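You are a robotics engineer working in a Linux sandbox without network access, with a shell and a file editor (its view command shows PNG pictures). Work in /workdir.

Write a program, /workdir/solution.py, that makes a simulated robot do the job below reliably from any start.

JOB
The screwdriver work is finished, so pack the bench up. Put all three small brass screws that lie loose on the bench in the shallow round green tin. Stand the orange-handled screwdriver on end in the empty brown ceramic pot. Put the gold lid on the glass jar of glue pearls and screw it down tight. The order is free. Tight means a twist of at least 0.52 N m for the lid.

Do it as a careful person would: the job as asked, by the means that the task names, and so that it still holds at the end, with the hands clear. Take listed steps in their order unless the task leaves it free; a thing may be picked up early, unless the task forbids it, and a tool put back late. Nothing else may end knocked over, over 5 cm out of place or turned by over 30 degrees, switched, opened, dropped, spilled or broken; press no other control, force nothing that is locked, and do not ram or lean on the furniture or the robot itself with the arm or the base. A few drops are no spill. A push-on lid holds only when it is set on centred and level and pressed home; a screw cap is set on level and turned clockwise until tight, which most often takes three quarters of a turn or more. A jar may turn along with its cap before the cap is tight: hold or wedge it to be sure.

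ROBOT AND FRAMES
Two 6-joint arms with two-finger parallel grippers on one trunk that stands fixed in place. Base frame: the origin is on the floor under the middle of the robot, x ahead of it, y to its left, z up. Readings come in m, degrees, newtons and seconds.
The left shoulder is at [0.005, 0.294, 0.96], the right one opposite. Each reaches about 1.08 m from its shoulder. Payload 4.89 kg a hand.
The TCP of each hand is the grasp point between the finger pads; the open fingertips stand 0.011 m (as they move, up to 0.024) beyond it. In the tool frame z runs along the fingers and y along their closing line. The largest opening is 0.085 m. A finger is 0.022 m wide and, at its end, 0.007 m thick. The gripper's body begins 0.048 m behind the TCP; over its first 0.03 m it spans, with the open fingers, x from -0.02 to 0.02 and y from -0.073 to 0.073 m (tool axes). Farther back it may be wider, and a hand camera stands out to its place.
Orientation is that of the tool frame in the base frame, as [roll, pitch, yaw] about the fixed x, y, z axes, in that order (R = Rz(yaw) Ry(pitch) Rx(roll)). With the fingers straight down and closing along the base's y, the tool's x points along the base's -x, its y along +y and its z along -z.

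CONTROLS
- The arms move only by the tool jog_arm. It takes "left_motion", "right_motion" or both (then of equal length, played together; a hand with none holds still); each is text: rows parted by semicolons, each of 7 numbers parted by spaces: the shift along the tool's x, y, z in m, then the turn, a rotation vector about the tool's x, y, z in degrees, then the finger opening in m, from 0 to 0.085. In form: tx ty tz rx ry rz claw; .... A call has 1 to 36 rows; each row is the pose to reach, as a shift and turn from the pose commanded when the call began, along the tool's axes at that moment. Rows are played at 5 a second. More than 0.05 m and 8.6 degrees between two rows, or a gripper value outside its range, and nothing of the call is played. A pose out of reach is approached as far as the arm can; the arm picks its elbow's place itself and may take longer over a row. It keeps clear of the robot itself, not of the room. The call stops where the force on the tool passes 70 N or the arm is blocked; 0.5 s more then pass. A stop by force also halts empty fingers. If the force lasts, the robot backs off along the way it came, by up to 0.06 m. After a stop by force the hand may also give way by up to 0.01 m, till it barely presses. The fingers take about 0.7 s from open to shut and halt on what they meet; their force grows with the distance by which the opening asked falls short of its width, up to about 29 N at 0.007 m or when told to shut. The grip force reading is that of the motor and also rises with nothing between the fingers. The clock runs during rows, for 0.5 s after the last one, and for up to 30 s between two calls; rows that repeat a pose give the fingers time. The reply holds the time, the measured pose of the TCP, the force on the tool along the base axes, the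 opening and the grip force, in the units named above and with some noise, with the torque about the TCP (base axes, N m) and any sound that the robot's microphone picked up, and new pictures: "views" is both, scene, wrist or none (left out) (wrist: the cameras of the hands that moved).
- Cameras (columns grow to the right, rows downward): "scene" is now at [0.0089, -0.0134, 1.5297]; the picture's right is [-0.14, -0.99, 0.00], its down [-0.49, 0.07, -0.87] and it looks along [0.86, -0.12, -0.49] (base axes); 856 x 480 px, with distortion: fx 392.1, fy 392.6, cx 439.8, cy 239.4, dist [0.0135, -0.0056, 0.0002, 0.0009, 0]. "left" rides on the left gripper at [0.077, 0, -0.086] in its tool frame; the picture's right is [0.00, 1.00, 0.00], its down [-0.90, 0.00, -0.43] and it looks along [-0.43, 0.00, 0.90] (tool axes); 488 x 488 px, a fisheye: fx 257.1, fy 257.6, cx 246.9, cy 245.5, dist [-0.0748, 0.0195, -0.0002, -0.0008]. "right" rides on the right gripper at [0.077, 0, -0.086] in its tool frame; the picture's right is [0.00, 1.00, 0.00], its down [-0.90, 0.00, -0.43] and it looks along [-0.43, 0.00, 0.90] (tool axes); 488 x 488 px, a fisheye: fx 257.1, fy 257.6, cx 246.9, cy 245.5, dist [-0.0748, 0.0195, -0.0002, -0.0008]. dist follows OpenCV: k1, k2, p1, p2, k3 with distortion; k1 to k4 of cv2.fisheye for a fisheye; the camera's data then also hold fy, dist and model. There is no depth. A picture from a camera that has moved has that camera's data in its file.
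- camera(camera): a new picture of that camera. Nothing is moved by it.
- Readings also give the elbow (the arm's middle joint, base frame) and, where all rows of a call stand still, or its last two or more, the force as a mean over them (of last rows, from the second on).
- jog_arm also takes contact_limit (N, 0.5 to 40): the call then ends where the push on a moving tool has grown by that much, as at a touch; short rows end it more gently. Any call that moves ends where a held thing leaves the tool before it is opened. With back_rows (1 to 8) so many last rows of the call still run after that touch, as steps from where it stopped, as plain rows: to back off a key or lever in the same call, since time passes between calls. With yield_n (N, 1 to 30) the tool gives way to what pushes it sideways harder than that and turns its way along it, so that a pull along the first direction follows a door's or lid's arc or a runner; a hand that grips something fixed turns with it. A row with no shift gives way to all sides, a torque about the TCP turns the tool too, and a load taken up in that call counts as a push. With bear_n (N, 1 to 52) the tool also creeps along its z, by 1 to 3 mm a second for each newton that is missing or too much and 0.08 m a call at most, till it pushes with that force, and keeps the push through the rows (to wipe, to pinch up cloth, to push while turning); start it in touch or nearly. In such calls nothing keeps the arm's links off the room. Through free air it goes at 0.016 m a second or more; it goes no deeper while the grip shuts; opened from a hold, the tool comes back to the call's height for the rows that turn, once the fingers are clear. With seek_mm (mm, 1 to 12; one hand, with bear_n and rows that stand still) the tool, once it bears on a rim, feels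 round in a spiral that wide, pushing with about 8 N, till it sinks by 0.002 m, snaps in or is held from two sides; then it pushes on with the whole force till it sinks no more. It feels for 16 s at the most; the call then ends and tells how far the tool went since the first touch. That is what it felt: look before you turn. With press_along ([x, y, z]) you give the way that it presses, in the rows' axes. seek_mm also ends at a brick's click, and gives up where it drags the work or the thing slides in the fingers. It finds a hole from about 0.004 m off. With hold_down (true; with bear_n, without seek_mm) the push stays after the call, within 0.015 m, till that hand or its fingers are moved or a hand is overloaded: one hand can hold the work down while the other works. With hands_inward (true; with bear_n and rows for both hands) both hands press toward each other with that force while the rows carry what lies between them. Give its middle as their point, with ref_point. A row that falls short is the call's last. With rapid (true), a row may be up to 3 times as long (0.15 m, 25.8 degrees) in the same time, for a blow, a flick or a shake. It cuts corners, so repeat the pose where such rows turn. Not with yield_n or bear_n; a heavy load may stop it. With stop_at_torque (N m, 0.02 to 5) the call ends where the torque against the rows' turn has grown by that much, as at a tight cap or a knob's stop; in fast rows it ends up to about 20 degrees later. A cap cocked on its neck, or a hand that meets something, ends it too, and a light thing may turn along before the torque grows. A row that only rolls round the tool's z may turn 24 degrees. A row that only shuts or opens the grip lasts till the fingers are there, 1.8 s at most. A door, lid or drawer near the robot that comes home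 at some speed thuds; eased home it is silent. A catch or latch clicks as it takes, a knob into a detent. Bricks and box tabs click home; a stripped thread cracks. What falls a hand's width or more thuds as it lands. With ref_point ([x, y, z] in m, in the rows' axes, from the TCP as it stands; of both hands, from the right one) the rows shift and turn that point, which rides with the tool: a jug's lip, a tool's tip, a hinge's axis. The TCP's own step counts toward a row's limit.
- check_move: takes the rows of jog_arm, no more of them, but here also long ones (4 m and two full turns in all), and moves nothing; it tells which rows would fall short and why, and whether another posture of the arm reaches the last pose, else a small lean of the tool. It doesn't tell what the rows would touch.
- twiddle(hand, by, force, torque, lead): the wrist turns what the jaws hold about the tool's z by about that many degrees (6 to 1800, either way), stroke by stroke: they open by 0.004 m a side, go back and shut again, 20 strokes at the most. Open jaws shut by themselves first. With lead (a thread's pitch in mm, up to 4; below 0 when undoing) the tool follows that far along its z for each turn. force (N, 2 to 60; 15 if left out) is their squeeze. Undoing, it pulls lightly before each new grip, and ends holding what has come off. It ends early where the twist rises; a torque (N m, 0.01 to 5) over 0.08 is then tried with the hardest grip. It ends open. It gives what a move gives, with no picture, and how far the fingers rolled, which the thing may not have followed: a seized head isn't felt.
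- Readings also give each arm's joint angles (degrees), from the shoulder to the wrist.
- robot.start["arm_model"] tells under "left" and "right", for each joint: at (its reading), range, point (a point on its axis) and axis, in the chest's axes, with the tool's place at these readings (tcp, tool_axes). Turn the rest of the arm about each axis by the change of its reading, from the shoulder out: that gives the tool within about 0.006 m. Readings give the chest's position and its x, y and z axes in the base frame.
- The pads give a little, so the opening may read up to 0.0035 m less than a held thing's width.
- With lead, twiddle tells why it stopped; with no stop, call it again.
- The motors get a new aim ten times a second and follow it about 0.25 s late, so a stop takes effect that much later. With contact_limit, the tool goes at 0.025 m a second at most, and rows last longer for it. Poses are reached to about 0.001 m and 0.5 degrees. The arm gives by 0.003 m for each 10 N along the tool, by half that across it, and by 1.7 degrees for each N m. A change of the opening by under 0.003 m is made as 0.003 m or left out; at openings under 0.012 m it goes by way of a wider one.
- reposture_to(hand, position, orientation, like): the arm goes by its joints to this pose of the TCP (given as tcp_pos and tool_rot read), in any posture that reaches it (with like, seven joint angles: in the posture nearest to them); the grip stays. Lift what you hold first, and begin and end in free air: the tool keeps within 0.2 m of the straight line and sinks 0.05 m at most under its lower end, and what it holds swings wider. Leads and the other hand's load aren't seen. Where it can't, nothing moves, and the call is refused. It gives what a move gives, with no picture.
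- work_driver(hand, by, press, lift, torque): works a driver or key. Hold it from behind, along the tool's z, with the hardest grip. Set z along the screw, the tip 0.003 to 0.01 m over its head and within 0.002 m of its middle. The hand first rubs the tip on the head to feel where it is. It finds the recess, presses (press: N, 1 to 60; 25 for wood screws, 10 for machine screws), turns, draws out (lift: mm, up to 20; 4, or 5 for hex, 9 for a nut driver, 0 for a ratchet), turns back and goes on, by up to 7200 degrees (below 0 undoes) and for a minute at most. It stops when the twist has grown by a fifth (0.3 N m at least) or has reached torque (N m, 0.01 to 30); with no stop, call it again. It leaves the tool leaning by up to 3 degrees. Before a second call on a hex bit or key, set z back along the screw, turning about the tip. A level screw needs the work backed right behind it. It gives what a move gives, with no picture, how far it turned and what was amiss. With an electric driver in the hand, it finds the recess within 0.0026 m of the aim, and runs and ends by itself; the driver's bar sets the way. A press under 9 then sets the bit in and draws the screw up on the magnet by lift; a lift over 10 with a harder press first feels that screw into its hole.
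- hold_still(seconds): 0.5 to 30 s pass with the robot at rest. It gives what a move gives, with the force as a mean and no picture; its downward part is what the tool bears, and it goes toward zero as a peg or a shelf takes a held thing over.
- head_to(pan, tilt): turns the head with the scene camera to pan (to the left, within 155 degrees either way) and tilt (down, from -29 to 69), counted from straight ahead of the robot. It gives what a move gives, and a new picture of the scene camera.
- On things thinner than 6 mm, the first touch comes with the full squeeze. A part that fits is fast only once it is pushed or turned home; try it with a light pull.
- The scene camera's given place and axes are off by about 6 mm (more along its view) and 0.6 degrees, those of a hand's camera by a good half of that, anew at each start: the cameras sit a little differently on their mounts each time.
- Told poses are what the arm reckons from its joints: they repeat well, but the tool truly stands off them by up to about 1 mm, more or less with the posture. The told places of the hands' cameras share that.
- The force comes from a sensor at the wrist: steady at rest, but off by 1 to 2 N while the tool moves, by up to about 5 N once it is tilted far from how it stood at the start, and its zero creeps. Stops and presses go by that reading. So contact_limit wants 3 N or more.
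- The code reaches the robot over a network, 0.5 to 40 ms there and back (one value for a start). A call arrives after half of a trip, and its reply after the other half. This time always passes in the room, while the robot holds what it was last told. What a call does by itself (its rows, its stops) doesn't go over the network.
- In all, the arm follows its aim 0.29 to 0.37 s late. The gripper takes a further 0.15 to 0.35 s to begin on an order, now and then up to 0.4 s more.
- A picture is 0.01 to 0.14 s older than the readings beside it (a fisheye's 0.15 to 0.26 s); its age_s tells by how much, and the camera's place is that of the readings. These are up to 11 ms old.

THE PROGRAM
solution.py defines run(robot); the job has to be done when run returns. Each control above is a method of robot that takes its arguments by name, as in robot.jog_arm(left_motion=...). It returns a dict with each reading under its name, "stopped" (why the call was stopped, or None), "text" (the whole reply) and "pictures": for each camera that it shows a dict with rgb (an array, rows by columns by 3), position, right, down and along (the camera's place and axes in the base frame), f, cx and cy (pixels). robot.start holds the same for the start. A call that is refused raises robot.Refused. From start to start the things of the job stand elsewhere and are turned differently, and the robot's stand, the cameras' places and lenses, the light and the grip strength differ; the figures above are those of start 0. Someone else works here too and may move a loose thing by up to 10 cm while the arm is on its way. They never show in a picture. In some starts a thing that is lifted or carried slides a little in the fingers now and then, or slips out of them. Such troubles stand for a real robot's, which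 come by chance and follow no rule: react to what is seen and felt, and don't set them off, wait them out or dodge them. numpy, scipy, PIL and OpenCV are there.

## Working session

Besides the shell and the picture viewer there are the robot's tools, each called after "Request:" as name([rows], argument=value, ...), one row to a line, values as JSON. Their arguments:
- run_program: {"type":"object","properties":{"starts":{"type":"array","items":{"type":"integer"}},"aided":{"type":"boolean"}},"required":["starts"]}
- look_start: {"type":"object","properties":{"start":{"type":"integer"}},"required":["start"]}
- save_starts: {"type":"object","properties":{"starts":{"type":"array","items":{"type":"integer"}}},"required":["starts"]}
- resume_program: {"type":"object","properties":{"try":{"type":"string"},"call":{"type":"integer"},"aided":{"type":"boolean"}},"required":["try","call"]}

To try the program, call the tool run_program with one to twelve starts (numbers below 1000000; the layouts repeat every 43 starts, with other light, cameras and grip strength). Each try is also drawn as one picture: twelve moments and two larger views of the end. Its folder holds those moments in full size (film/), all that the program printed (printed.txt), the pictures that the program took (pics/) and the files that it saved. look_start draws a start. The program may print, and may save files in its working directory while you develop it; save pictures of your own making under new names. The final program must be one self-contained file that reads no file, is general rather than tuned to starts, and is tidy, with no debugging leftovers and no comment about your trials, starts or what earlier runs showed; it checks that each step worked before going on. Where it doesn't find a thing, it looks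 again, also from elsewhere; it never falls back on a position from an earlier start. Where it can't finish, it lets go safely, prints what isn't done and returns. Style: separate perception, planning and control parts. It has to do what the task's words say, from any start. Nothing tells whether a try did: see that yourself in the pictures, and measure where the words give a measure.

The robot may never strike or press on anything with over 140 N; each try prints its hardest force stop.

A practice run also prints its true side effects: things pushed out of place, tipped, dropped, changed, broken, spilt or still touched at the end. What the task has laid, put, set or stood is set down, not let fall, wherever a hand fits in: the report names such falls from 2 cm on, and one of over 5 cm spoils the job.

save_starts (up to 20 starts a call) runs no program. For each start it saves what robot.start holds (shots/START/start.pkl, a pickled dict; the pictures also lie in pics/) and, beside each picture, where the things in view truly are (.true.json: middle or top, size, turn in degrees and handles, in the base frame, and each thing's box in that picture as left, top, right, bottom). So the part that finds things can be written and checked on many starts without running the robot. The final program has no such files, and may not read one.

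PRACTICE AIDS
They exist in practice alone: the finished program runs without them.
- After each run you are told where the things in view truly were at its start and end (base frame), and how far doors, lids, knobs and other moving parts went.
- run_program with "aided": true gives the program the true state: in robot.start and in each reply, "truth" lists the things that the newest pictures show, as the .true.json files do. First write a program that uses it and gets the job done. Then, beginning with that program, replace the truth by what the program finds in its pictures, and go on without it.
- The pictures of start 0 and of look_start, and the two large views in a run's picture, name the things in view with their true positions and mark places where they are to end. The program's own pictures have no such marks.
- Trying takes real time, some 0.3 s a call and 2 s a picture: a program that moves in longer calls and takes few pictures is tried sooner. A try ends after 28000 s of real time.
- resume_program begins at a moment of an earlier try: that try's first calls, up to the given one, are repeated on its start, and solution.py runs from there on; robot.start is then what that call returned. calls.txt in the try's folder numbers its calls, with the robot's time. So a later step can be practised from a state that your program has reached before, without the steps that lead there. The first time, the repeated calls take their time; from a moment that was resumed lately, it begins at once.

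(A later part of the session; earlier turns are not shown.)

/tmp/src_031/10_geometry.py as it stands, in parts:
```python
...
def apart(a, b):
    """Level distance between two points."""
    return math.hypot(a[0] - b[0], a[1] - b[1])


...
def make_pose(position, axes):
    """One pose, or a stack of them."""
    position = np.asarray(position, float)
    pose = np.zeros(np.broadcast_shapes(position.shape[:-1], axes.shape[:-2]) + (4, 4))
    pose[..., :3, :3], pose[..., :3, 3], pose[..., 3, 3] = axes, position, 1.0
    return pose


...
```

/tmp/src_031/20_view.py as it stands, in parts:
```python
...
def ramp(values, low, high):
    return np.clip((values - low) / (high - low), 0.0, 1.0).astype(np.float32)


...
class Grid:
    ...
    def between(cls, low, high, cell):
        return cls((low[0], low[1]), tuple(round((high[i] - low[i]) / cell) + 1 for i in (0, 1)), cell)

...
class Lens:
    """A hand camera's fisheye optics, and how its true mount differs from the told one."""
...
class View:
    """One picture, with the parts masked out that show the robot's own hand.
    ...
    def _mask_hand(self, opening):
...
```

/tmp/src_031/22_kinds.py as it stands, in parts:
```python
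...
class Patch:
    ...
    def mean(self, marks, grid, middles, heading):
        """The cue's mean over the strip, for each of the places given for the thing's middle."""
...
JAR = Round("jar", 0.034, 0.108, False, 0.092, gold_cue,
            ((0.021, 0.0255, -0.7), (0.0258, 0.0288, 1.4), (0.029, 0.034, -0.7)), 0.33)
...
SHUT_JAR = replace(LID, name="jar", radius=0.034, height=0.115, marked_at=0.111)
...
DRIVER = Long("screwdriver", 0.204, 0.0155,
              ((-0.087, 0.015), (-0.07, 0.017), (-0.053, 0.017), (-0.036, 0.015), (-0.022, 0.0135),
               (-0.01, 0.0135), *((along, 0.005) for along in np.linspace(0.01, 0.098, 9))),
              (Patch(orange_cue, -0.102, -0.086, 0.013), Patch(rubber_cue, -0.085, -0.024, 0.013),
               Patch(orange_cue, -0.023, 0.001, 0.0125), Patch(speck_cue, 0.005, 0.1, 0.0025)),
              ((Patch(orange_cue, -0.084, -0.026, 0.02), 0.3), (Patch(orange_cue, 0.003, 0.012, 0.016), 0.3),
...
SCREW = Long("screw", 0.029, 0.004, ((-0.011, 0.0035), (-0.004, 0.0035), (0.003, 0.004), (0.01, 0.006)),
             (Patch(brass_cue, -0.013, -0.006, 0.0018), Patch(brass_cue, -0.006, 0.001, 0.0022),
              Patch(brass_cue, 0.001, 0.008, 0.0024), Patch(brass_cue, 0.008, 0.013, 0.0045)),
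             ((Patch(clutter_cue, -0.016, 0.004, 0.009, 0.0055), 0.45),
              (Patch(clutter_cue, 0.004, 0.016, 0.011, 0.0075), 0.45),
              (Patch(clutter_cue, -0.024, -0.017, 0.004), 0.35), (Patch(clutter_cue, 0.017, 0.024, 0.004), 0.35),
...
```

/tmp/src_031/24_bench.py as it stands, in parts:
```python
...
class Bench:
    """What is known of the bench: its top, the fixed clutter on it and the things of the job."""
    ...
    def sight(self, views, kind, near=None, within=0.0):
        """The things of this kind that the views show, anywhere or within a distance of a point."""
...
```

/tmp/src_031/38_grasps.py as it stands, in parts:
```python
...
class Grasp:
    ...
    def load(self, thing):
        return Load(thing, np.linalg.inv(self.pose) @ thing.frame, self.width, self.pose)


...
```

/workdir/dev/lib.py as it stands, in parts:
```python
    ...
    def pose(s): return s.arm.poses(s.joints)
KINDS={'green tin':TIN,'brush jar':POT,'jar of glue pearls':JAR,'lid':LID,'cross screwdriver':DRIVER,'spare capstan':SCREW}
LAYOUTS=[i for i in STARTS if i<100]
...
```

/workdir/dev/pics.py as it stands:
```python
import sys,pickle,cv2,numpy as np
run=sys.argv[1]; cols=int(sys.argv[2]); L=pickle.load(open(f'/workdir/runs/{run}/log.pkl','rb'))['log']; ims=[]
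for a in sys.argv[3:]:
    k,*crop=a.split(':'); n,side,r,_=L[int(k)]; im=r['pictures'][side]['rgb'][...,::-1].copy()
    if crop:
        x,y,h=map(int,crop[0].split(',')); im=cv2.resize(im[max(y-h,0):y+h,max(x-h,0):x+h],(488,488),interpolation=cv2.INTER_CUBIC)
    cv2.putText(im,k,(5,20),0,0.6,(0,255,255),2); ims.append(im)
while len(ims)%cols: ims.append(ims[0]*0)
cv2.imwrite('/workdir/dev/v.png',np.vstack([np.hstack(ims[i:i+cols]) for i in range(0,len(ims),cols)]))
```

```bash
cd /workdir; cat > /tmp/e3.py <<'E'
import pickle,numpy as np,cv2
for run,k,box in (('031_start66',0,(60,230,200,400)),('031_start66',3,(120,260,330,430)),('031_start50',0,(130,270,150,380)),('031_start66',6,(80,220,60,300))):
    L=pickle.load(open(f'/workdir/runs/{run}/log.pkl','rb'))['log']
    n,side,r,R=L[k]; im=r['pictures'][side]['rgb'][box[0]:box[1],box[2]:box[3]].reshape(-1,3).astype(float)
    print(run,k)
    for b in range(80,256,12):
        m=(im[:,2]>=b)&(im[:,2]<b+12)
        if m.sum()>50: q=np.median(im[m],axis=0); print('  ',m.sum(),q,'rg %.3f gb %.3f'%(np.log((q[0]+8)/(q[1]+8)),np.log((q[1]+8)/(q[2]+8))), 'p5',np.percentile(im[m],5,axis=0))
E
python3 /tmp/e3.py; grep -n "relocate\|!!\|->" runs/031_start66/trace.txt | grep -v transfer | cut -c1-130 | sed -n 25,75p
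```

```text
031_start66 0
   54 [227.  183.5 133.5] rg 0.205 gb 0.303 p5 [167.95 151.   128.65]
   120 [246.5 202.  148. ] rg 0.192 gb 0.297 p5 [183.9  167.95 141.  ]
   1827 [255. 217. 160.] rg 0.156 gb 0.292 p5 [250. 209. 154.]
   2849 [255. 229. 170.] rg 0.104 gb 0.286 p5 [252. 222. 164.]
   3570 [255. 242. 182.] rg 0.051 gb 0.274 p5 [253. 235. 176.]
   5441 [255. 254. 195.] rg 0.004 gb 0.255 p5 [253. 248. 188.]
   4842 [255. 255. 206.] rg 0.000 gb 0.206 p5 [254. 254. 200.]
   4003 [255. 255. 217.] rg 0.000 gb 0.156 p5 [254. 254. 212.]
   4764 [255. 255. 230.] rg 0.000 gb 0.100 p5 [254. 254. 224.]
   5265 [255. 255. 242.] rg 0.000 gb 0.051 p5 [254. 254. 236.]
   1056 [255. 255. 250.] rg 0.000 gb 0.019 p5 [254. 254. 248.]
031_start66 3
   85 [187. 171. 148.] rg 0.086 gb 0.138 p5 [176.2 161.2 140.2]
   137 [188. 175. 157.] rg 0.069 gb 0.104 p5 [182.  169.8 152. ]
   114 [253. 233. 173.] rg 0.080 gb 0.286 p5 [229.65 212.   165.65]
   699 [255. 246. 182.] rg 0.035 gb 0.290 p5 [253. 237. 177.]
   731 [255. 255. 194.] rg 0.000 gb 0.264 p5 [254. 251. 188.]
   866 [255. 255. 205.] rg 0.000 gb 0.211 p5 [254. 254. 200.]
   858 [255. 255. 218.] rg 0.000 gb 0.152 p5 [254. 253. 212.]
   1103 [255. 255. 230.] rg 0.000 gb 0.100 p5 [253. 253. 224.]
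   2513 [255. 255. 243.] rg 0.000 gb 0.047 p5 [254. 254. 237.]
   6883 [255. 255. 255.] rg 0.000 gb 0.000 p5 [254. 254. 249.]
031_start50 0
   64 [128. 118. 102.] rg 0.076 gb 0.136 p5 [124.   113.15  93.15]
   590 [139. 129. 112.] rg 0.070 gb 0.132 p5 [131.   121.   104.45]
   603 [216. 176. 122.] rg 0.197 gb 0.347 p5 [142. 132. 116.]
   324 [228. 186. 130.] rg 0.196 gb 0.341 p5 [218. 180. 128.]
   359 [237. 200. 148.] rg 0.164 gb 0.288 p5 [226. 190. 141.]
   3500 [251. 214. 160.] rg 0.154 gb 0.279 p5 [244. 207. 153.]
   8174 [255. 225. 170.] rg 0.121 gb 0.269 p5 [251. 219. 164.]
   5730 [255. 237. 181.] rg 0.071 gb 0.260 p5 [251. 231. 176.]
   5887 [255. 250. 193.] rg 0.019 gb 0.250 p5 [252. 244. 188.]
   6000 [255. 255. 205.] rg 0.000 gb 0.211 p5 [252. 252. 200.]
   969 [255. 255. 213.] rg 0.000 gb 0.174 p5 [253. 253. 212.]
031_start66 6
   114 [174.  148.5 111. ] rg 0.151 gb 0.274 p5 [165. 140. 105.]
   1527 [191. 164. 125.] rg 0.146 gb 0.257 p5 [182. 156. 118.]
   12775 [204. 176. 136.] rg 0.142 gb 0.245 p5 [196. 169. 129.]
   17532 [215. 186. 144.] rg 0.139 gb 0.244 p5 [208. 180. 140.]
   1601 [225. 196. 153.] rg 0.133 gb 0.237 p5 [220. 191. 152.]
132:  -> right (0.7682 -0.1436 0.0243 h119 l0 r0) o0.028 cost 1.3
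145:relocate tin cpu 65
146:  -> tin (0.8026 -0.4157 h0) fit 0.89 err (1 0) z0.010 yaw-93 tilt0
155:relocate tin cpu 66
156:  -> tin (0.8027 -0.4158 h0) fit 0.85 err (1 0) z0.010 yaw-93 tilt0
164:relocate jar cpu 68
165:  -> jar (0.6277 0.2604 h0) fit 0.76 err (-2 -1) z0.054 yaw-122 tilt0
168:  -> right (0.6230 0.2587 0.0516 h-160 l-80 r0) t60/90 cost 0.0
171:  -> left (0.7182 0.2492 0.0222 h-150 l0 r0) o0.080 cost 0.4
175:relocate lid cpu 69
176:  -> lid (0.7177 0.2490 h0) fit 0.86 err (-2 -1) z0.007 yaw+90 tilt0
178:  -> left (0.7177 0.2490 0.0222 h-150 l0 r0) o0.080 cost 0.0
188:relocate jar cpu 71
189:  -> jar (0.6279 0.2604 h0) fit 0.46 err (-2 -1) z0.054 yaw-122 tilt0
193:  -> [[-0.12, 0.05, 0.3], [0.0, -0.0, 0.02]]
197:  -> [[-0.92, -0.48, 5.25], [-0.01, -0.03, 0.02]]
200:  -> [[-0.42, 0.32, -2.3], [-0.05, -0.04, 0.01]]
205:  -> right (0.6233 0.2587 0.0516 h-160 l-80 r0) t60/90 cost 0.0
214:relocate jar cpu 73
215:  -> jar (0.6268 0.2596 h0) fit 0.53 err (-2 -1) z0.054 yaw-122 tilt0
224:relocate jar cpu 75
225:!! relocate the jar does not show where it was expected {'screw': [([0.815, -0.404, 0.944], 9), ([0.789, -0.425, 0.944], 9), (
226:!! inspect the jar does not show where it was expected 
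227:!! screw_down the jar does not show where it was expected 
230:!! seal_jar the jar does not show where it was expected 
261:  -> level 0.9357 edge 0.588
271:relocate jar cpu 124
272:!! relocate the jar does not show where it was expected {'screw': [([0.815, -0.404, 0.944], 9), ([0.789, -0.425, 0.944], 9), (
273:!! inspect the jar does not show where it was expected 
274:!! seal_jar the jar does not show where it was expected 
303:  -> level 0.9357 edge 0.582
308:!! seal_jar the jar was not found 
337:  -> level 0.9357 edge 0.582
347:relocate jar cpu 202
348:  -> jar (0.9070 0.3125 h0) fit 0.36 err (278 52) z0.054 yaw-123 tilt0
351:  -> None
353:  -> None
355:  -> right (0.7682 0.2968 0.0516 h-140 l-80 r0) t80/90 cost 0.0
357:  -> left (0.9070 0.3125 0.0857 h-10 l6 r0) o0.085 cost 0.8
360:  -> left (0.9070 0.3125 0.0857 h-10 l6 r0) o0.085 cost 0.8
364:relocate jar cpu 203
365:!! relocate the jar does not show where it was expected {'screw': [([0.815, -0.404, 0.944], 9), ([0.789, -0.425, 0.944], 9), (
370:relocate jar cpu 203
371:!! relocate the jar does not show where it was expected {'screw': [([0.815, -0.404, 0.944], 9), ([0.789, -0.425, 0.944], 9), (
372:!! inspect the jar does not show where it was expected 
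373:!! pick the jar does not show where it was expected 
374:!! seal_jar the jar does not show where it was expected 
403:  -> level 0.9357 edge 0.582
413:relocate pot cpu 245
414:  -> pot (0.7784 0.0565 h0) fit 0.52 err (-2 -1) z0.042 yaw-66 tilt0
417:  -> left (0.6175 0.0013 0.0286 h89 l-25 r0) o0.055 cost 0.9
```

```bash
cd /workdir; grep -n "camera\|relocate" runs/031_start66/trace.txt | cut -c1-70 | sed -n 30,66p | tr '\n' ';'; python3 dev/pics.py 031_start66 4 23 24 25 26 27 28 29 30 31 32 39 40
```

```text
129:relocate screw cpu 61;142:    76 camera right pic 21;145:relocate tin cpu 65;153:    82 camera right pic 22;155:relocate tin cpu 66;162:    85 camera left pic 23;164:relocate jar cpu 68;173:    88 camera left pic 24;175:relocate lid cpu 69;185:    94 camera left pic 25;188:relocate jar cpu 71;212:    119 camera left pic 26;214:relocate jar cpu 73;222:    124 camera left pic 27;224:relocate jar cpu 75;225:!! relocate the jar does not show where it was expected {'screw': ;235:    130 camera left pic 28;237:    132 camera left pic 29;239:    134 camera left pic 30;241:    136 camera left pic 31;243:    138 camera left pic 32;245:    140 camera left pic 33;248:    143 camera right pic 34;250:    145 camera right pic 35;252:    147 camera right pic 36;254:    149 camera right pic 37;256:    151 camera right pic 38;258:    153 camera right pic 39;269:    156 camera left pic 40;271:relocate jar cpu 124;272:!! relocate the jar does not show where it was expected {'screw': ;277:    158 camera left pic 41;279:    160 camera left pic 42;281:    162 camera left pic 43;283:    164 camera left pic 44;285:    166 camera left pic 45;287:    168 camera left pic 46;
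```

View /workdir/dev/v.png

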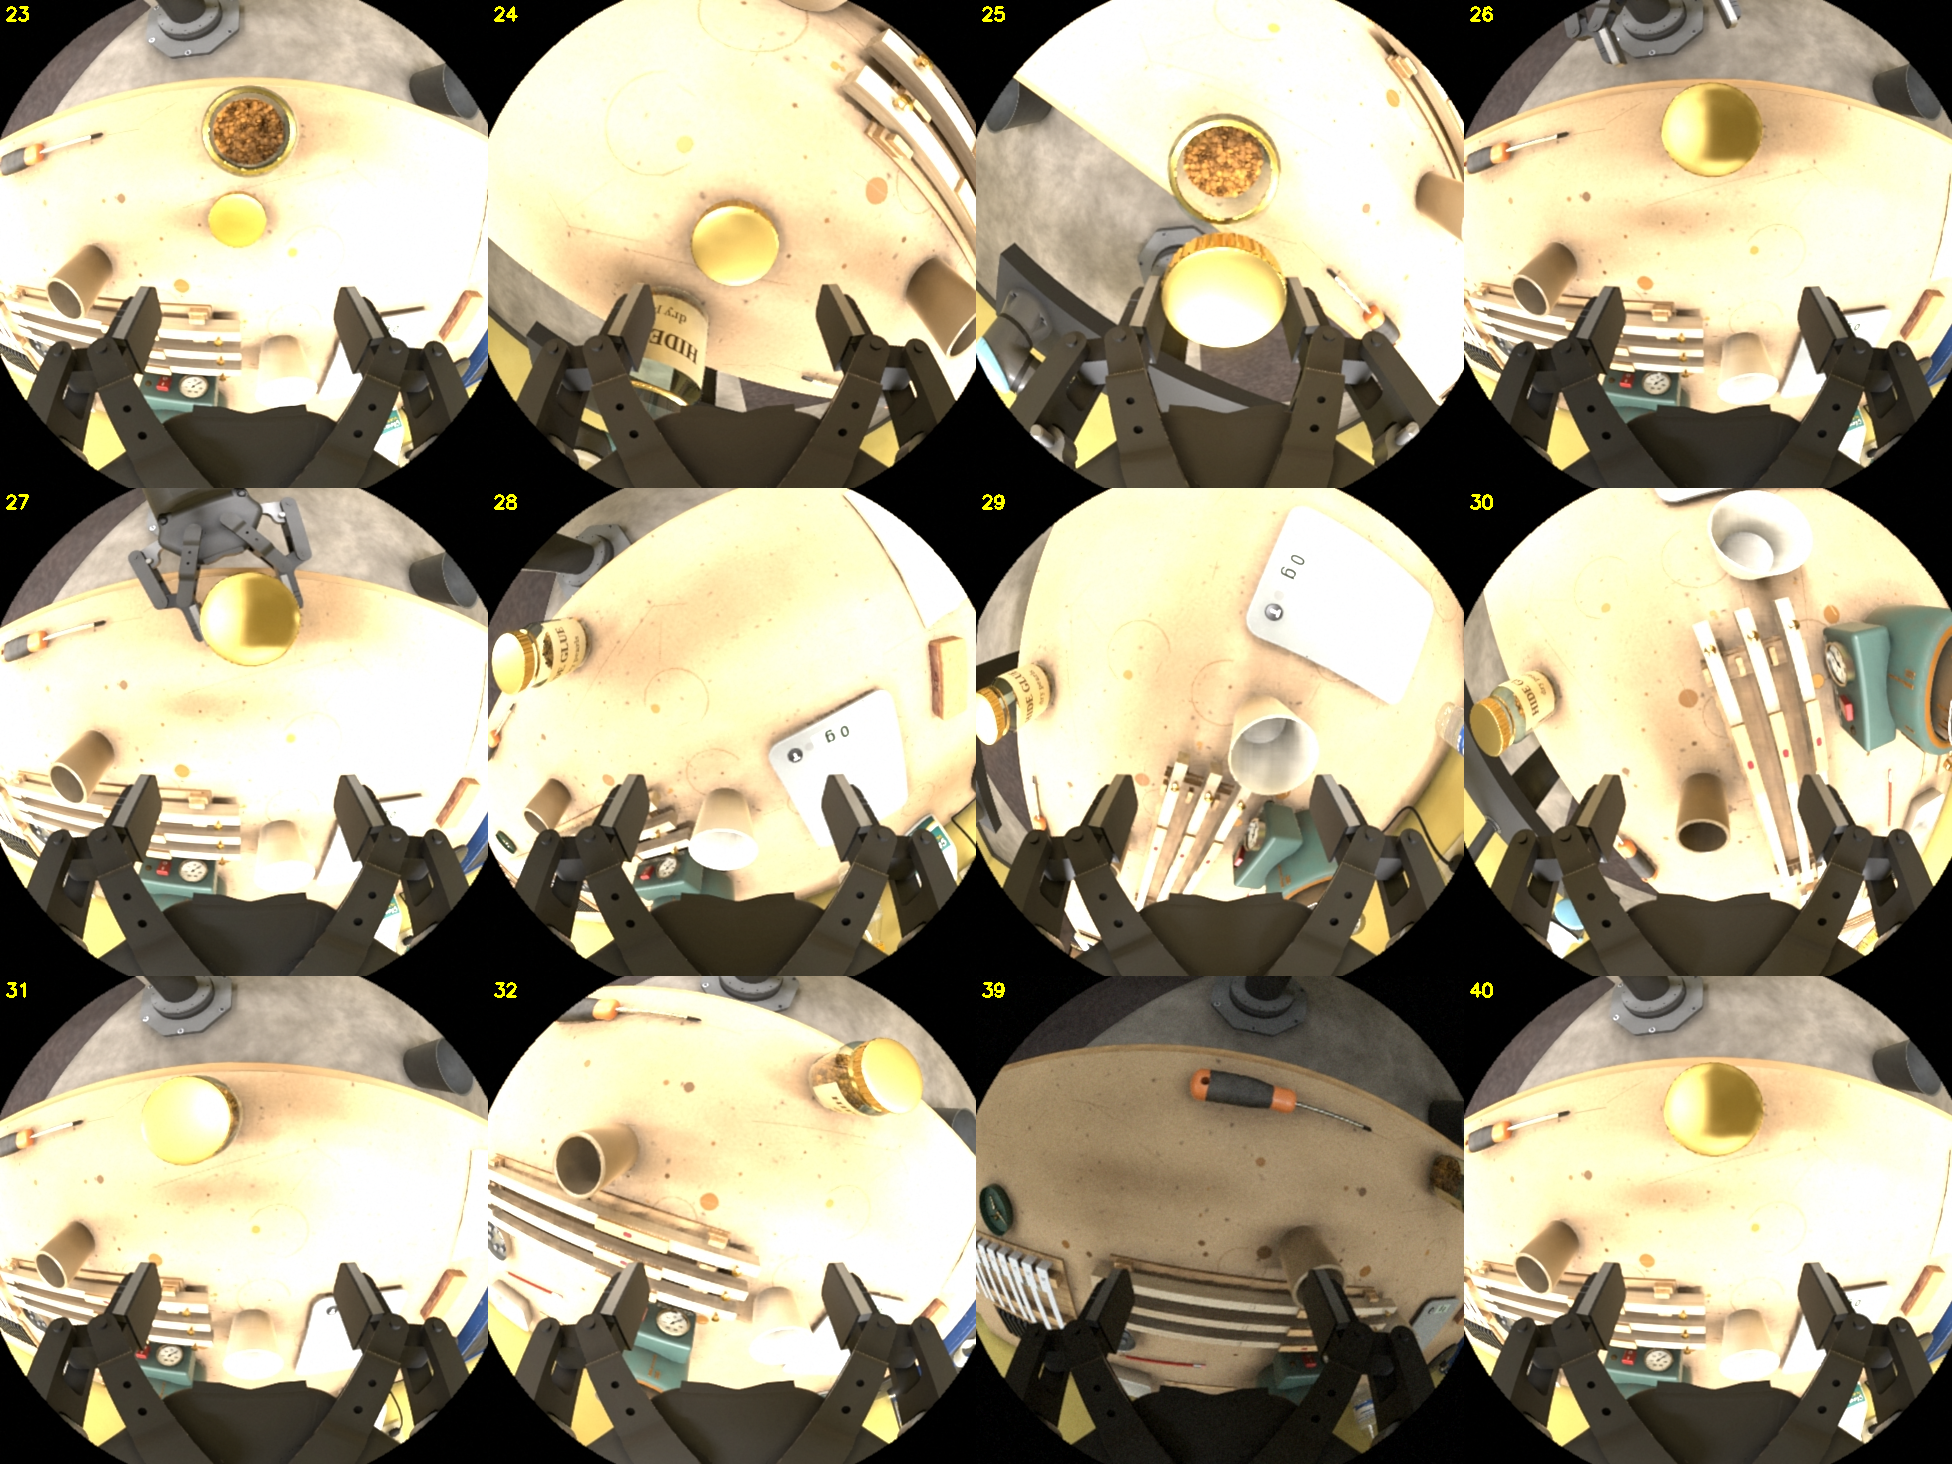

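```bash
cd /workdir; cat > /tmp/x1.py <<'E'
# close-up relocations under changed exposure
exec(open('/workdir/dev/lib.py').read())
import re,os
NAMES={'tin':'green tin','pot':'brush jar','jar':'jar of glue pearls','lid':'lid','screwdriver':'cross screwdriver','screw':'spare capstan'}
def expose(p,target):
    if not target: return p
    im=p['rgb'].astype(np.float32); q=im[60:300,120:370].reshape(-1,3)
    w=(q[:,0]>=q[:,1])&(q[:,1]>q[:,2]*1.08)&(q[:,1]>47)
    if not w.any(): return p
    g=target/np.median(q[w,2])
    return dict(p,rgb=np.clip(im*g,0,255).round().astype('u1'))
def cases(run):
    D=pickle.load(open(f'/workdir/runs/{run}/log.pkl','rb')); pic=None; out=[]
    lines=open(f'/workdir/runs/{run}/trace.txt').read().split('\n')
    for i,l in enumerate(lines):
        m=re.search(r'camera \w+ pic (\d+)',l)
        if m: pic=int(m[1])
        if l.startswith('relocate'):
            m=re.match(r'  -> (\w+) \((\S+) (\S+) h(\S+)\) fit (\S+) err \((\S+) (\S+)\)',lines[i+1])
            if m and abs(float(m[6]))<6 and abs(float(m[7]))<6: out.append((pic,m[1],np.array([float(m[2]),float(m[3]),D['level']]),float(m[5])))
            elif run=='031_start66' and pic in (27,40): out.append((pic,'jar',np.array([0.6275,0.260,D['level']]),0))
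    return D,out
if __name__=='__main__':
    runs=sys.argv[2:]; targets=[int(x) for x in sys.argv[1].split(',')]
    res=defaultdict(list)
    for run in runs:
        run=os.path.basename(run); D,cs=cases(run); B=Bench(); B.level,B.edge,B.relief=D['level'],D['edge'],D['relief']
        for pic,name,place,fit0 in cs:
            n,side,r,R=D['log'][pic]; p=r['pictures'][side]; L=Lens(p); L.mount=D['mounts'][side]
            kind=KINDS[NAMES[name]]
            if kind is JAR and any(t['name']=='lid' and t['centre'][2]>1.02 and apart(t['centre'],place)<0.01 for t in r['truth']): kind=SHUT_JAR
            label='shut' if kind is SHUT_JAR else name
            if name=='screw' and pic%2: continue
            for t in targets:
                v=View(expose(p,t),L,R[side+'_width'])
                f=B.sight([v],replace(kind,least_fit=0.0) if kind not in(SCREW,DRIVER) else kind,place+[0.002,-0.002,0],0.03 if kind is SCREW else 0.018)
                res[label,t].append((f[0].fit,apart(f[0].place,place)*1e3,run,pic) if f else (0,99,run,pic))
    for (label,t),v in sorted(res.items()):
        fits=np.array([x[0] for x in v]); e=np.array([x[1] for x in v])
        print('%-12s %3d n%3d fit p0/10/50 %.2f %.2f %.2f  shift p50/90/100 %.1f %.1f %.1f'%(label,t,len(v),*np.percentile(fits,[0,10,50]),*np.percentile(e,[50,90,100])),[(x[2][2:],x[3],round(x[0],2),round(x[1],1)) for x in sorted(v) if x[0]<0.42 or x[1]>2.5][:3])
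E
(OMP_NUM_THREADS=1 timeout 550 python3 /tmp/x1.py 0,170,215 runs/031_* > /tmp/x1_old_a.txt &  OMP_NUM_THREADS=1 timeout 550 python3 /tmp/x1.py 0,170,215 runs/030_* > /tmp/x1_old_b.txt; wait); cat /tmp/x1_old_a.txt /tmp/x1_old_b.txt
```

```text
jar            0 n 35 fit p0/10/50 0.46 0.61 0.86  shift p50/90/100 0.0 0.1 0.2 []
jar          170 n 35 fit p0/10/50 0.27 0.42 0.80  shift p50/90/100 0.6 1.1 2.1 [('1_start53', 24, 0.27, 0.5), ('1_start53', 39, 0.28, 0.3), ('1_start50', 39, 0.32, 2.1)]
jar          215 n 35 fit p0/10/50 0.00 0.10 0.42  shift p50/90/100 1.0 60.2 99.0 [('1_start50', 39, 0, 99), ('1_start50', 41, 0, 99), ('1_start53', 24, 0, 99)]
lid            0 n 15 fit p0/10/50 0.58 0.65 0.76  shift p50/90/100 0.0 0.1 0.1 []
lid          170 n 15 fit p0/10/50 0.33 0.63 0.74  shift p50/90/100 1.2 1.7 2.0 [('1_start50', 40, 0.33, 1.7)]
lid          215 n 15 fit p0/10/50 0.00 0.00 0.38  shift p50/90/100 1.4 99.0 99.0 [('1_start53', 38, 0, 99), ('1_start61', 38, 0, 99), ('1_start61', 84, 0, 99)]
pot            0 n 25 fit p0/10/50 0.52 0.77 0.90  shift p50/90/100 0.0 0.0 0.1 []
pot          170 n 25 fit p0/10/50 0.44 0.54 0.70  shift p50/90/100 0.1 0.2 0.3 []
pot          215 n 25 fit p0/10/50 0.38 0.49 0.58  shift p50/90/100 0.2 0.3 0.3 [('1_start48', 32, 0.38, 0.3), ('1_start66', 82, 0.41, 0.3)]
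screw          0 n 17 fit p0/10/50 0.74 0.79 0.94  shift p50/90/100 0.0 0.8 1.6 []
screw        170 n 17 fit p0/10/50 0.00 0.00 0.82  shift p50/90/100 1.1 99.0 99.0 [('1_start48', 16, 0, 99), ('1_start53', 16, 0, 99), ('1_start61', 16, 0, 99)]
screw        215 n 17 fit p0/10/50 0.00 0.00 0.00  shift p50/90/100 99.0 99.0 99.0 [('1_start43', 16, 0, 99), ('1_start44', 16, 0, 99), ('1_start48', 16, 0, 99)]
screwdriver    0 n 15 fit p0/10/50 0.52 0.74 0.77  shift p50/90/100 0.5 1.1 1.1 []
screwdriver  170 n 15 fit p0/10/50 0.00 0.00 0.50  shift p50/90/100 2.5 99.0 99.0 [('1_start48', 31, 0, 99), ('1_start53', 43, 0, 99), ('1_start61', 90, 0, 99)]
screwdriver  215 n 15 fit p0/10/50 0.00 0.00 0.00  shift p50/90/100 99.0 99.0 99.0 [('1_start43', 30, 0, 99), ('1_start44', 28, 0, 99), ('1_start48', 31, 0, 99)]
shut           0 n 35 fit p0/10/50 0.00 0.63 0.76  shift p50/90/100 0.1 0.1 99.0 [('1_start66', 27, 0, 99), ('1_start66', 40, 0.28, 0.4)]
shut         170 n 35 fit p0/10/50 0.00 0.28 0.46  shift p50/90/100 1.3 2.5 99.0 [('1_start48', 27, 0, 99), ('1_start61', 88, 0, 99), ('1_start64', 55, 0.27, 1.2)]
shut         215 n 35 fit p0/10/50 0.00 0.00 0.00  shift p50/90/100 99.0 99.0 99.0 [('1_start43', 26, 0, 99), ('1_start44', 25, 0, 99), ('1_start48', 27, 0, 99)]
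tin            0 n 88 fit p0/10/50 0.80 0.85 0.88  shift p50/90/100 0.0 0.1 0.4 []
tin          170 n 88 fit p0/10/50 0.75 0.79 0.86  shift p50/90/100 0.2 0.6 1.0 []
tin          215 n 88 fit p0/10/50 0.72 0.79 0.86  shift p50/90/100 0.2 0.5 1.0 []
jar            0 n 29 fit p0/10/50 0.57 0.74 0.89  shift p50/90/100 0.0 0.1 1.4 []
jar          170 n 29 fit p0/10/50 0.00 0.41 0.71  shift p50/90/100 0.7 1.8 99.0 [('0_start69', 20, 0, 99), ('0_start57', 31, 0.36, 1.8), ('0_start60', 21, 0.36, 0.1)]
jar          215 n 29 fit p0/10/50 0.00 0.17 0.44  shift p50/90/100 0.8 29.4 99.0 [('0_start55', 22, 0, 99), ('0_start57', 31, 0, 99), ('0_start69', 20, 0, 99)]
lid            0 n 12 fit p0/10/50 0.67 0.70 0.76  shift p50/90/100 0.0 0.1 0.5 []
lid          170 n 12 fit p0/10/50 0.53 0.54 0.80  shift p50/90/100 0.8 1.5 1.6 []
lid          215 n 12 fit p0/10/50 0.00 0.00 0.36  shift p50/90/100 0.6 99.0 99.0 [('0_start26', 34, 0, 99), ('0_start69', 21, 0, 99), ('0_start72', 20, 0, 99)]
pot            0 n 24 fit p0/10/50 0.79 0.87 0.93  shift p50/90/100 0.0 0.0 0.1 []
pot          170 n 24 fit p0/10/50 0.59 0.65 0.77  shift p50/90/100 0.1 0.2 0.2 []
pot          215 n 24 fit p0/10/50 0.46 0.50 0.61  shift p50/90/100 0.1 0.2 0.3 []
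screw          0 n 27 fit p0/10/50 0.74 0.84 0.95  shift p50/90/100 0.0 1.1 1.6 []
screw        170 n 27 fit p0/10/50 0.00 0.00 0.60  shift p50/90/100 1.1 99.0 99.0 [('0_start26', 10, 0, 99), ('0_start45', 16, 0, 99), ('0_start49', 16, 0, 99)]
screw        215 n 27 fit p0/10/50 0.00 0.00 0.00  shift p50/90/100 99.0 99.0 99.0 [('0_start26', 10, 0, 99), ('0_start26', 26, 0, 99), ('0_start45', 10, 0, 99)]
screwdriver    0 n 14 fit p0/10/50 0.76 0.79 0.82  shift p50/90/100 0.5 1.7 2.2 []
screwdriver  170 n 14 fit p0/10/50 0.00 0.00 0.43  shift p50/90/100 4.2 99.0 99.0 [('0_start26', 58, 0, 99), ('0_start57', 35, 0, 99), ('0_start69', 27, 0, 99)]
screwdriver  215 n 14 fit p0/10/50 0.00 0.00 0.00  shift p50/90/100 99.0 99.0 99.0 [('0_start26', 58, 0, 99), ('0_start47', 27, 0, 99), ('0_start49', 25, 0, 99)]
shut           0 n 29 fit p0/10/50 0.58 0.68 0.75  shift p50/90/100 0.1 0.1 0.3 []
shut         170 n 29 fit p0/10/50 0.00 0.00 0.49  shift p50/90/100 1.4 99.0 99.0 [('0_start26', 36, 0, 99), ('0_start45', 25, 0, 99), ('0_start47', 25, 0, 99)]
shut         215 n 29 fit p0/10/50 0.00 0.00 0.00  shift p50/90/100 99.0 99.0 99.0 [('0_start26', 36, 0, 99), ('0_start26', 37, 0, 99), ('0_start26', 38, 0, 99)]
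tin            0 n 87 fit p0/10/50 0.83 0.87 0.91  shift p50/90/100 0.0 0.1 0.1 []
tin          170 n 87 fit p0/10/50 0.79 0.82 0.88  shift p50/90/100 0.1 0.5 0.9 []
tin          215 n 87 fit p0/10/50 0.48 0.82 0.88  shift p50/90/100 0.1 0.4 0.8 []
```

```bash
cd /workdir; python3 - <<'E'
exec(open('/workdir/dev/ed.py').read())
between('20_view','class View:','    def _mask_hand','''def tones_of(rgb, clear):
    """Three log ratios to the bench's colour, which takes out exposure and colour cast, and a mark for glare.

    The ratios are lighter, redder (red over green) and yellower (green over blue). A channel that
    is clipped is taken to be at least as bright as it would be on wood.
    """
    def wood(values, chosen):
        wooden = chosen & (red > green + 0.04) & (green > blue + 0.08) & (green > math.log(55))
        return np.median(values[wooden if wooden.any() else clear], axis=0)

    red, green, blue = np.moveaxis(np.log(rgb.astype(np.float32) + 8.0), -1, 0)
    red_clipped, green_clipped = (ramp(rgb[..., channel], 243.0, 252.0) for channel in (0, 1))
    glare = ramp(np.minimum(red, green), math.log(235), math.log(252))
    wood_red, wood_yellow = wood(np.dstack([red - green, green - blue]), clear & (red_clipped == 0))
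    green += green_clipped * np.maximum(blue + wood_yellow - green, 0.0)
    red += red_clipped * np.maximum(green + wood_red - red, 0.0)
    light = (red + green + blue) / 3
    light -= wood(light, clear)
    return np.dstack([light, red - green - wood_red, green - blue - wood_yellow, glare * ramp(light, 0.2, 0.35)])


class View:
    """The tones of one picture, with the parts masked out that show the robot's own hand."""

    def __init__(self, picture, lens, opening):
        self.lens = lens
        self.told = make_pose(picture["position"], np.column_stack(
            [picture["right"], picture["down"], picture["along"]]))
        self.clear = np.ones(picture["rgb"].shape[:2], np.uint8)
        self._mask_hand(opening)
        self.tones = tones_of(picture["rgb"], self.clear > 0)

''')
E
cat dev/ed.py; sed -n 85,125p src/20_view.py
cat > /tmp/xx.sh <<'E'
cd /workdir; (OMP_NUM_THREADS=1 timeout 550 python3 /tmp/x1.py ${1:-0,170,215} runs/031_* > /tmp/x1_a.txt &  OMP_NUM_THREADS=1 timeout 550 python3 /tmp/x1.py ${1:-0,170,215} runs/030_* > /tmp/x1_b.txt; wait); cat /tmp/x1_a.txt /tmp/x1_b.txt | sort -s -k1,2 | grep -E "^(${2:-.})" | cut -c1-190
E
time bash /tmp/xx.sh
```

```text
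def sub(p,a,b):
    p='/workdir/src/'+p+('' if p.endswith('.py') else '.py'); s=open(p).read(); assert s.count(a)==1,(p,a,s.count(a)); open(p,'w').write(s.replace(a,b))
def between(p,a,b,new):
    p='/workdir/src/'+p+('' if p.endswith('.py') else '.py'); s=open(p).read(); i=s.index(a); j=s.index(b,i); open(p,'w').write(s[:i]+new+s[j:])
        spread, angles = np.linalg.norm(flat, axis=-1, keepdims=True) + 1e-9, np.linspace(0, 1.2, 400)
        angle = np.interp(spread, self._spread(angles), angles)
        return np.concatenate([flat / spread * np.sin(angle), np.cos(angle)], axis=-1)


def tones_of(rgb, clear):
    """Three log ratios to the bench's colour, which takes out exposure and colour cast, and a mark for glare.

    The ratios are lighter, redder (red over green) and yellower (green over blue). A channel that
    is clipped is taken to be at least as bright as it would be on wood.
    """
    def wood(values, chosen):
        wooden = chosen & (red > green + 0.04) & (green > blue + 0.08) & (green > math.log(55))
        return np.median(values[wooden if wooden.any() else clear], axis=0)

    red, green, blue = np.moveaxis(np.log(rgb.astype(np.float32) + 8.0), -1, 0)
    red_clipped, green_clipped = (ramp(rgb[..., channel], 243.0, 252.0) for channel in (0, 1))
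    glare = ramp(np.minimum(red, green), math.log(235), math.log(252))
    wood_red, wood_yellow = wood(np.dstack([red - green, green - blue]), clear & (red_clipped == 0))
    green += green_clipped * np.maximum(blue + wood_yellow - green, 0.0)
    red += red_clipped * np.maximum(green + wood_red - red, 0.0)
    light = (red + green + blue) / 3
    light -= wood(light, clear)
    return np.dstack([light, red - green - wood_red, green - blue - wood_yellow, glare * ramp(light, 0.2, 0.35)])


class View:
    """The tones of one picture, with the parts masked out that show the robot's own hand."""

    def __init__(self, picture, lens, opening):
        self.lens = lens
        self.told = make_pose(picture["position"], np.column_stack(
            [picture["right"], picture["down"], picture["along"]]))
        self.clear = np.ones(picture["rgb"].shape[:2], np.uint8)
        self._mask_hand(opening)
        self.tones = tones_of(picture["rgb"], self.clear > 0)

    def _mask_hand(self, opening):
        rows, columns = np.indices(self.clear.shape)
        self.clear[np.hypot(columns - self.lens.centre[0], rows - self.lens.centre[1]) > IMAGE_CIRCLE] = 0
        balls = np.vstack([finger_balls(opening), hand_balls(opening)])
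jar            0 n 35 fit p0/10/50 0.46 0.60 0.86  shift p50/90/100 0.0 0.1 3.2 [('1_start66', 25, 0.61, 3.2)]
jar            0 n 29 fit p0/10/50 0.57 0.74 0.89  shift p50/90/100 0.0 0.1 1.4 []
jar          170 n 35 fit p0/10/50 0.37 0.49 0.79  shift p50/90/100 0.8 1.5 3.3 [('1_start48', 26, 0.37, 1.3), ('1_start66', 25, 0.63, 3.3)]
jar          170 n 29 fit p0/10/50 0.00 0.34 0.73  shift p50/90/100 0.9 3.4 99.0 [('0_start55', 22, 0, 99), ('0_start60', 21, 0, 99), ('0_start57', 31, 0.34, 3.8)]
jar          215 n 35 fit p0/10/50 0.00 0.38 0.60  shift p50/90/100 1.8 3.0 99.0 [('1_start61', 85, 0, 99), ('1_start67', 37, 0.35, 2.0), ('1_start50', 41, 0.37, 2.5)]
jar          215 n 29 fit p0/10/50 0.00 0.48 0.58  shift p50/90/100 2.1 3.3 99.0 [('0_start47', 22, 0, 99), ('0_start72', 21, 0.38, 2.2), ('0_start47', 20, 0.4, 1.9)]
lid            0 n 15 fit p0/10/50 0.58 0.65 0.75  shift p50/90/100 0.0 0.1 4.1 [('1_start66', 24, 0.67, 4.1)]
lid            0 n 12 fit p0/10/50 0.67 0.70 0.76  shift p50/90/100 0.0 0.1 0.5 []
lid          170 n 15 fit p0/10/50 0.41 0.53 0.63  shift p50/90/100 0.9 2.0 2.6 [('1_start64', 39, 0.41, 2.3), ('1_start44', 23, 0.59, 2.6)]
lid          170 n 12 fit p0/10/50 0.54 0.60 0.61  shift p50/90/100 1.0 1.9 2.0 []
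lid          215 n 15 fit p0/10/50 0.00 0.00 0.37  shift p50/90/100 2.7 99.0 99.0 [('1_start43', 24, 0, 99), ('1_start48', 25, 0, 99), ('1_start61', 52, 0, 99)]
lid          215 n 12 fit p0/10/50 0.00 0.18 0.23  shift p50/90/100 2.9 3.8 99.0 [('0_start57', 30, 0, 99), ('0_start47', 21, 0.18, 1.4), ('0_start71', 23, 0.2, 3.4)]
pot            0 n 25 fit p0/10/50 0.75 0.80 0.91  shift p50/90/100 0.0 0.1 0.2 []
pot            0 n 24 fit p0/10/50 0.79 0.87 0.93  shift p50/90/100 0.0 0.0 0.1 []
pot          170 n 25 fit p0/10/50 0.52 0.76 0.89  shift p50/90/100 0.0 0.1 0.1 []
pot          170 n 24 fit p0/10/50 0.69 0.81 0.92  shift p50/90/100 0.0 0.1 0.1 []
pot          215 n 25 fit p0/10/50 0.71 0.78 0.89  shift p50/90/100 0.0 0.1 0.2 []
pot          215 n 24 fit p0/10/50 0.75 0.76 0.90  shift p50/90/100 0.0 0.1 0.1 []
screw          0 n 17 fit p0/10/50 0.73 0.79 0.94  shift p50/90/100 0.0 0.8 1.6 []
screw          0 n 27 fit p0/10/50 0.74 0.84 0.95  shift p50/90/100 0.0 1.1 1.6 []
screw        170 n 17 fit p0/10/50 0.00 0.52 0.90  shift p50/90/100 0.5 1.6 99.0 [('1_start61', 16, 0, 99), ('1_start51', 16, 0.42, 1.6)]
screw        170 n 27 fit p0/10/50 0.00 0.00 0.87  shift p50/90/100 0.7 99.0 99.0 [('0_start26', 10, 0, 99), ('0_start49', 10, 0, 99), ('0_start52', 38, 0, 99)]
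screw        215 n 17 fit p0/10/50 0.21 0.63 0.89  shift p50/90/100 0.7 1.5 3.2 [('1_start51', 16, 0.21, 1.1), ('1_start59', 16, 0.61, 3.2)]
screw        215 n 27 fit p0/10/50 0.27 0.66 0.93  shift p50/90/100 0.7 1.9 2.5 [('0_start47', 10, 0.27, 1.6), ('0_start49', 16, 0.81, 2.5), ('0_start52', 38, 0.97, 2.5)]
screwdriver    0 n 15 fit p0/10/50 0.34 0.74 0.77  shift p50/90/100 0.5 1.1 1.1 [('1_start66', 81, 0.34, 0.7)]
screwdriver    0 n 14 fit p0/10/50 0.76 0.79 0.82  shift p50/90/100 0.5 1.7 2.2 []
screwdriver  170 n 15 fit p0/10/50 0.00 0.00 0.43  shift p50/90/100 2.1 99.0 99.0 [('1_start48', 31, 0, 99), ('1_start53', 43, 0, 99), ('1_start61', 90, 0, 99)]
screwdriver  170 n 14 fit p0/10/50 0.00 0.00 0.35  shift p50/90/100 5.1 99.0 99.0 [('0_start26', 58, 0, 99), ('0_start49', 25, 0, 99), ('0_start55', 27, 0, 99)]
screwdriver  215 n 15 fit p0/10/50 0.00 0.00 0.00  shift p50/90/100 99.0 99.0 99.0 [('1_start43', 30, 0, 99), ('1_start44', 28, 0, 99), ('1_start48', 31, 0, 99)]
screwdriver  215 n 14 fit p0/10/50 0.00 0.00 0.00  shift p50/90/100 99.0 99.0 99.0 [('0_start26', 58, 0, 99), ('0_start47', 27, 0, 99), ('0_start49', 25, 0, 99)]
shut           0 n 35 fit p0/10/50 0.00 0.63 0.76  shift p50/90/100 0.1 0.2 99.0 [('1_start66', 40, 0, 99), ('1_start66', 27, 0.33, 0.8)]
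shut           0 n 29 fit p0/10/50 0.58 0.68 0.75  shift p50/90/100 0.0 0.1 0.3 []
shut         170 n 35 fit p0/10/50 0.13 0.35 0.55  shift p50/90/100 1.2 2.4 16.3 [('1_start61', 55, 0.13, 16.3), ('1_start61', 87, 0.13, 14.0), ('1_start61', 70, 0.14, 14.4)]
shut         170 n 29 fit p0/10/50 0.00 0.26 0.48  shift p50/90/100 1.3 4.3 99.0 [('0_start57', 32, 0, 99), ('0_start71', 25, 0, 99), ('0_start26', 38, 0.24, 11.7)]
shut         215 n 35 fit p0/10/50 0.00 0.00 0.00  shift p50/90/100 99.0 99.0 99.0 [('1_start43', 28, 0, 99), ('1_start44', 26, 0, 99), ('1_start48', 27, 0, 99)]
shut         215 n 29 fit p0/10/50 0.00 0.00 0.17  shift p50/90/100 16.4 99.0 99.0 [('0_start26', 36, 0, 99), ('0_start26', 37, 0, 99), ('0_start26', 38, 0, 99)]
tin            0 n 88 fit p0/10/50 0.80 0.85 0.88  shift p50/90/100 0.0 0.1 0.4 []
tin            0 n 87 fit p0/10/50 0.83 0.87 0.91  shift p50/90/100 0.0 0.1 0.1 []
tin          170 n 88 fit p0/10/50 0.79 0.83 0.89  shift p50/90/100 0.1 0.3 1.0 []
tin          170 n 87 fit p0/10/50 0.81 0.85 0.91  shift p50/90/100 0.1 0.2 0.8 []
tin          215 n 88 fit p0/10/50 0.78 0.82 0.87  shift p50/90/100 0.1 0.4 1.0 []
tin          215 n 87 fit p0/10/50 0.79 0.84 0.90  shift p50/90/100 0.1 0.3 0.8 []
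real	3m21.975s
user	6m3.277s
sys	0m6.458s
```

```bash
cd /workdir; grep -n "\.rays(" src/*.py; cat > /tmp/x2.py <<'E'
import sys; sys.argv=['x']
exec(open('/tmp/x1.py').read().split("if __name__")[0])
def est(p,v,mode):
    rgb=p['rgb']; red,green,blue=np.moveaxis(np.log(rgb.astype(np.float32)+8),-1,0); clear=v.clear>0
    if mode>=1:
        rays=v.lens.rays(np.moveaxis(np.indices(clear.shape)[::-1],0,-1))@v.told[:3,:3].T
        x=v.told[0,3]+rays[...,0]*(0.935-v.told[2,3])/np.minimum(rays[...,2],-1e-3)
        clear=clear&(x>0.64)&(x<1.0)
    w=clear&(red>green+0.04)&(green>blue+0.08)&(green>math.log(55))
    wr=w&(rgb[...,0]<246)
    wy=wr if mode<2 else clear&(red>green+0.02)&(green>blue+0.08)&(green>math.log(55))&(rgb[...,1]<246)
    if mode>=3:
        top=np.percentile(green[wr],80); wr=wr&(green>top-0.15)
        top=np.percentile(green[wy],80); wy=wy&(green>top-0.15)
    return np.median((red-green)[wr]),np.median((green-blue)[wy])
out=defaultdict(list)
for run in sorted(glob.glob('/workdir/runs/031_*')):
    if '66' in run or '50' in run or '54' in run: continue
    D=pickle.load(open(run+'/log.pkl','rb'))
    for n,side,r,R in D['log'][:45:3]:
        p=r['pictures'][side]; v=View(p,Lens(p),R[side+'_width'])
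        for mode in range(4):
            base=np.array(est(p,v,mode)); out[mode,0].append(base-est(p,v,0))
            for t in (170,215): out[mode,t].append(np.array(est(expose(p,t),v,mode))-base)
for k,v in sorted(out.items()): print(k,np.percentile(v,[0,10,50,90,100],axis=0).T.round(3).tolist())
E
OMP_NUM_THREADS=1 timeout 550 python3 /tmp/x2.py
```

```text
(0, 0) [[0.0, 0.0, 0.0, 0.0, 0.0], [0.0, 0.0, 0.0, 0.0, 0.0]]
(0, 170) [[-0.078, -0.064, -0.003, 0.012, 0.066], [-0.131, -0.113, -0.005, 0.022, 0.197]]
(0, 215) [[-0.081, -0.074, -0.046, 0.007, 0.079], [-0.14, -0.126, -0.069, 0.023, 0.209]]
(1, 0) [[-0.001, 0.0, 0.002, 0.006, 0.013], [-0.096, -0.0, 0.002, 0.008, 0.012]]
(1, 170) [[-0.068, 0.007, 0.02, 0.034, 0.093], [-0.124, 0.012, 0.027, 0.078, 0.254]]
(1, 215) [[-0.08, -0.01, 0.031, 0.062, 0.19], [-0.135, -0.02, 0.06, 0.129, 0.666]]
(2, 0) [[-0.001, 0.0, 0.002, 0.006, 0.013], [-0.096, -0.0, 0.002, 0.007, 0.012]]
(2, 170) [[-0.068, 0.007, 0.02, 0.034, 0.093], [0.004, 0.007, 0.015, 0.043, 0.19]]
(2, 215) [[-0.08, -0.01, 0.031, 0.062, 0.19], [-0.124, 0.013, 0.038, 0.102, 0.371]]
(3, 0) [[-0.011, -0.005, -0.001, 0.003, 0.012], [-0.107, -0.006, -0.001, 0.004, 0.009]]
(3, 170) [[-0.002, 0.005, 0.015, 0.031, 0.097], [0.004, 0.007, 0.016, 0.035, 0.174]]
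(3, 215) [[-0.088, -0.034, 0.025, 0.039, 0.16], [-0.003, 0.008, 0.028, 0.072, 0.272]]
```

```bash
cd /workdir; cat > /tmp/e4.py <<'E'
import pickle,numpy as np
for run in ('031_start66','031_start54','031_start50'):
    L=pickle.load(open(f'/workdir/runs/{run}/log.pkl','rb'))['log']
    for s in ('left','right'):
        o=[]
        for k,(n,side,r,R) in enumerate(L[:48]):
            if side!=s: continue
            im=r['pictures'][side]['rgb'].astype(float); g=im.mean(axis=2)
            rr,cc=np.indices(g.shape); m=np.hypot(rr-245,cc-247)<240
            o.append('%d:%d/%d/%d/%d'%(k,g[m].mean(),255*(((g/255)**2.2).mean())**(1/2.2),g[120:370,120:370].mean(),g[440:480,200:290].mean()))
        print(run,s,' '.join(o))
E
python3 /tmp/e4.py
```

```text
031_start66 left 0:186/189/209/39 1:189/192/202/58 2:179/185/198/58 3:184/184/210/45 4:180/183/192/53 5:173/178/195/68 23:189/189/213/48 24:181/185/200/47 25:176/184/183/54 26:174/176/203/39 27:186/187/218/48 28:190/191/214/40 29:187/190/196/51 30:175/182/194/53 31:187/186/219/43 32:189/191/204/56 33:173/177/183/68 40:183/183/211/43 41:182/185/197/38 42:180/185/193/54 43:173/178/183/45 44:189/189/213/48 45:174/179/178/49 46:174/178/188/73
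031_start66 right 6:130/135/148/22 7:108/114/123/31 8:107/111/125/17 9:98/104/120/21 10:100/103/114/20 11:88/92/103/14 12:112/119/118/28 13:94/100/98/14 14:101/112/88/19 15:113/121/120/27 16:109/115/119/25 17:104/116/88/23 18:105/112/111/24 19:93/98/100/25 20:93/98/103/25 21:112/125/97/31 22:97/104/107/27 34:113/118/126/18 35:96/102/110/27 36:104/107/119/16 37:98/104/118/19 38:92/95/108/18 39:95/100/108/17 47:113/117/129/17
031_start54 left 0:123/129/144/17 1:109/115/117/23 2:104/114/112/24 3:106/111/125/18 4:113/118/122/25 5:106/113/123/36 22:100/109/109/21 23:111/117/120/23 24:103/113/109/22 25:91/99/109/19 26:88/99/101/19 27:115/130/126/25 28:103/110/118/35 29:111/117/131/14 30:113/118/130/22 31:106/114/119/24 32:120/125/145/21 33:114/119/125/24 34:117/122/131/40 41:104/118/114/22 42:117/124/131/39 43:111/118/125/15 44:93/100/112/19 45:112/120/125/18 46:115/120/133/20 47:118/123/127/25
031_start54 right 6:152/160/187/27 7:114/123/132/31 8:114/121/144/17 9:119/129/150/24 10:116/121/144/22 11:95/102/118/16 12:116/126/136/29 13:111/116/127/28 14:111/122/100/25 15:113/121/125/26 16:107/116/112/16 17:109/122/94/16 18:118/127/130/29 19:97/106/106/32 20:115/128/106/34 21:114/125/127/32 35:128/137/157/23 36:108/118/126/34 37:121/129/156/20 38:113/121/137/26 39:99/106/132/19 40:110/117/132/21
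031_start50 left 0:162/167/201/32 1:141/147/166/34 2:137/146/156/36 3:138/145/164/35 4:150/154/179/43 5:136/143/169/50 22:140/147/174/25 23:135/140/158/30 24:131/140/149/33 25:132/138/161/30 26:145/149/175/40 27:137/142/173/50 38:127/137/128/32
031_start50 right 6:98/104/121/14 7:76/83/92/19 8:69/74/88/7 9:78/84/91/15 10:82/87/103/16 11:69/75/81/11 12:86/94/93/19 13:81/87/101/10 14:80/88/68/12 15:89/95/97/18 16:76/83/90/16 17:73/83/67/13 18:84/91/94/16 19:79/85/88/14 20:78/84/86/20 21:75/83/88/15 28:79/85/95/10 29:82/89/99/22 30:80/85/98/10 31:82/88/96/17 32:71/75/90/13 33:69/74/82/10 34:82/89/87/18 35:85/92/84/14 36:75/84/63/11 37:84/90/92/16 39:74/78/85/10 40:71/75/86/8 41:80/91/83/9 42:67/76/78/21 43:62/72/63/19
```

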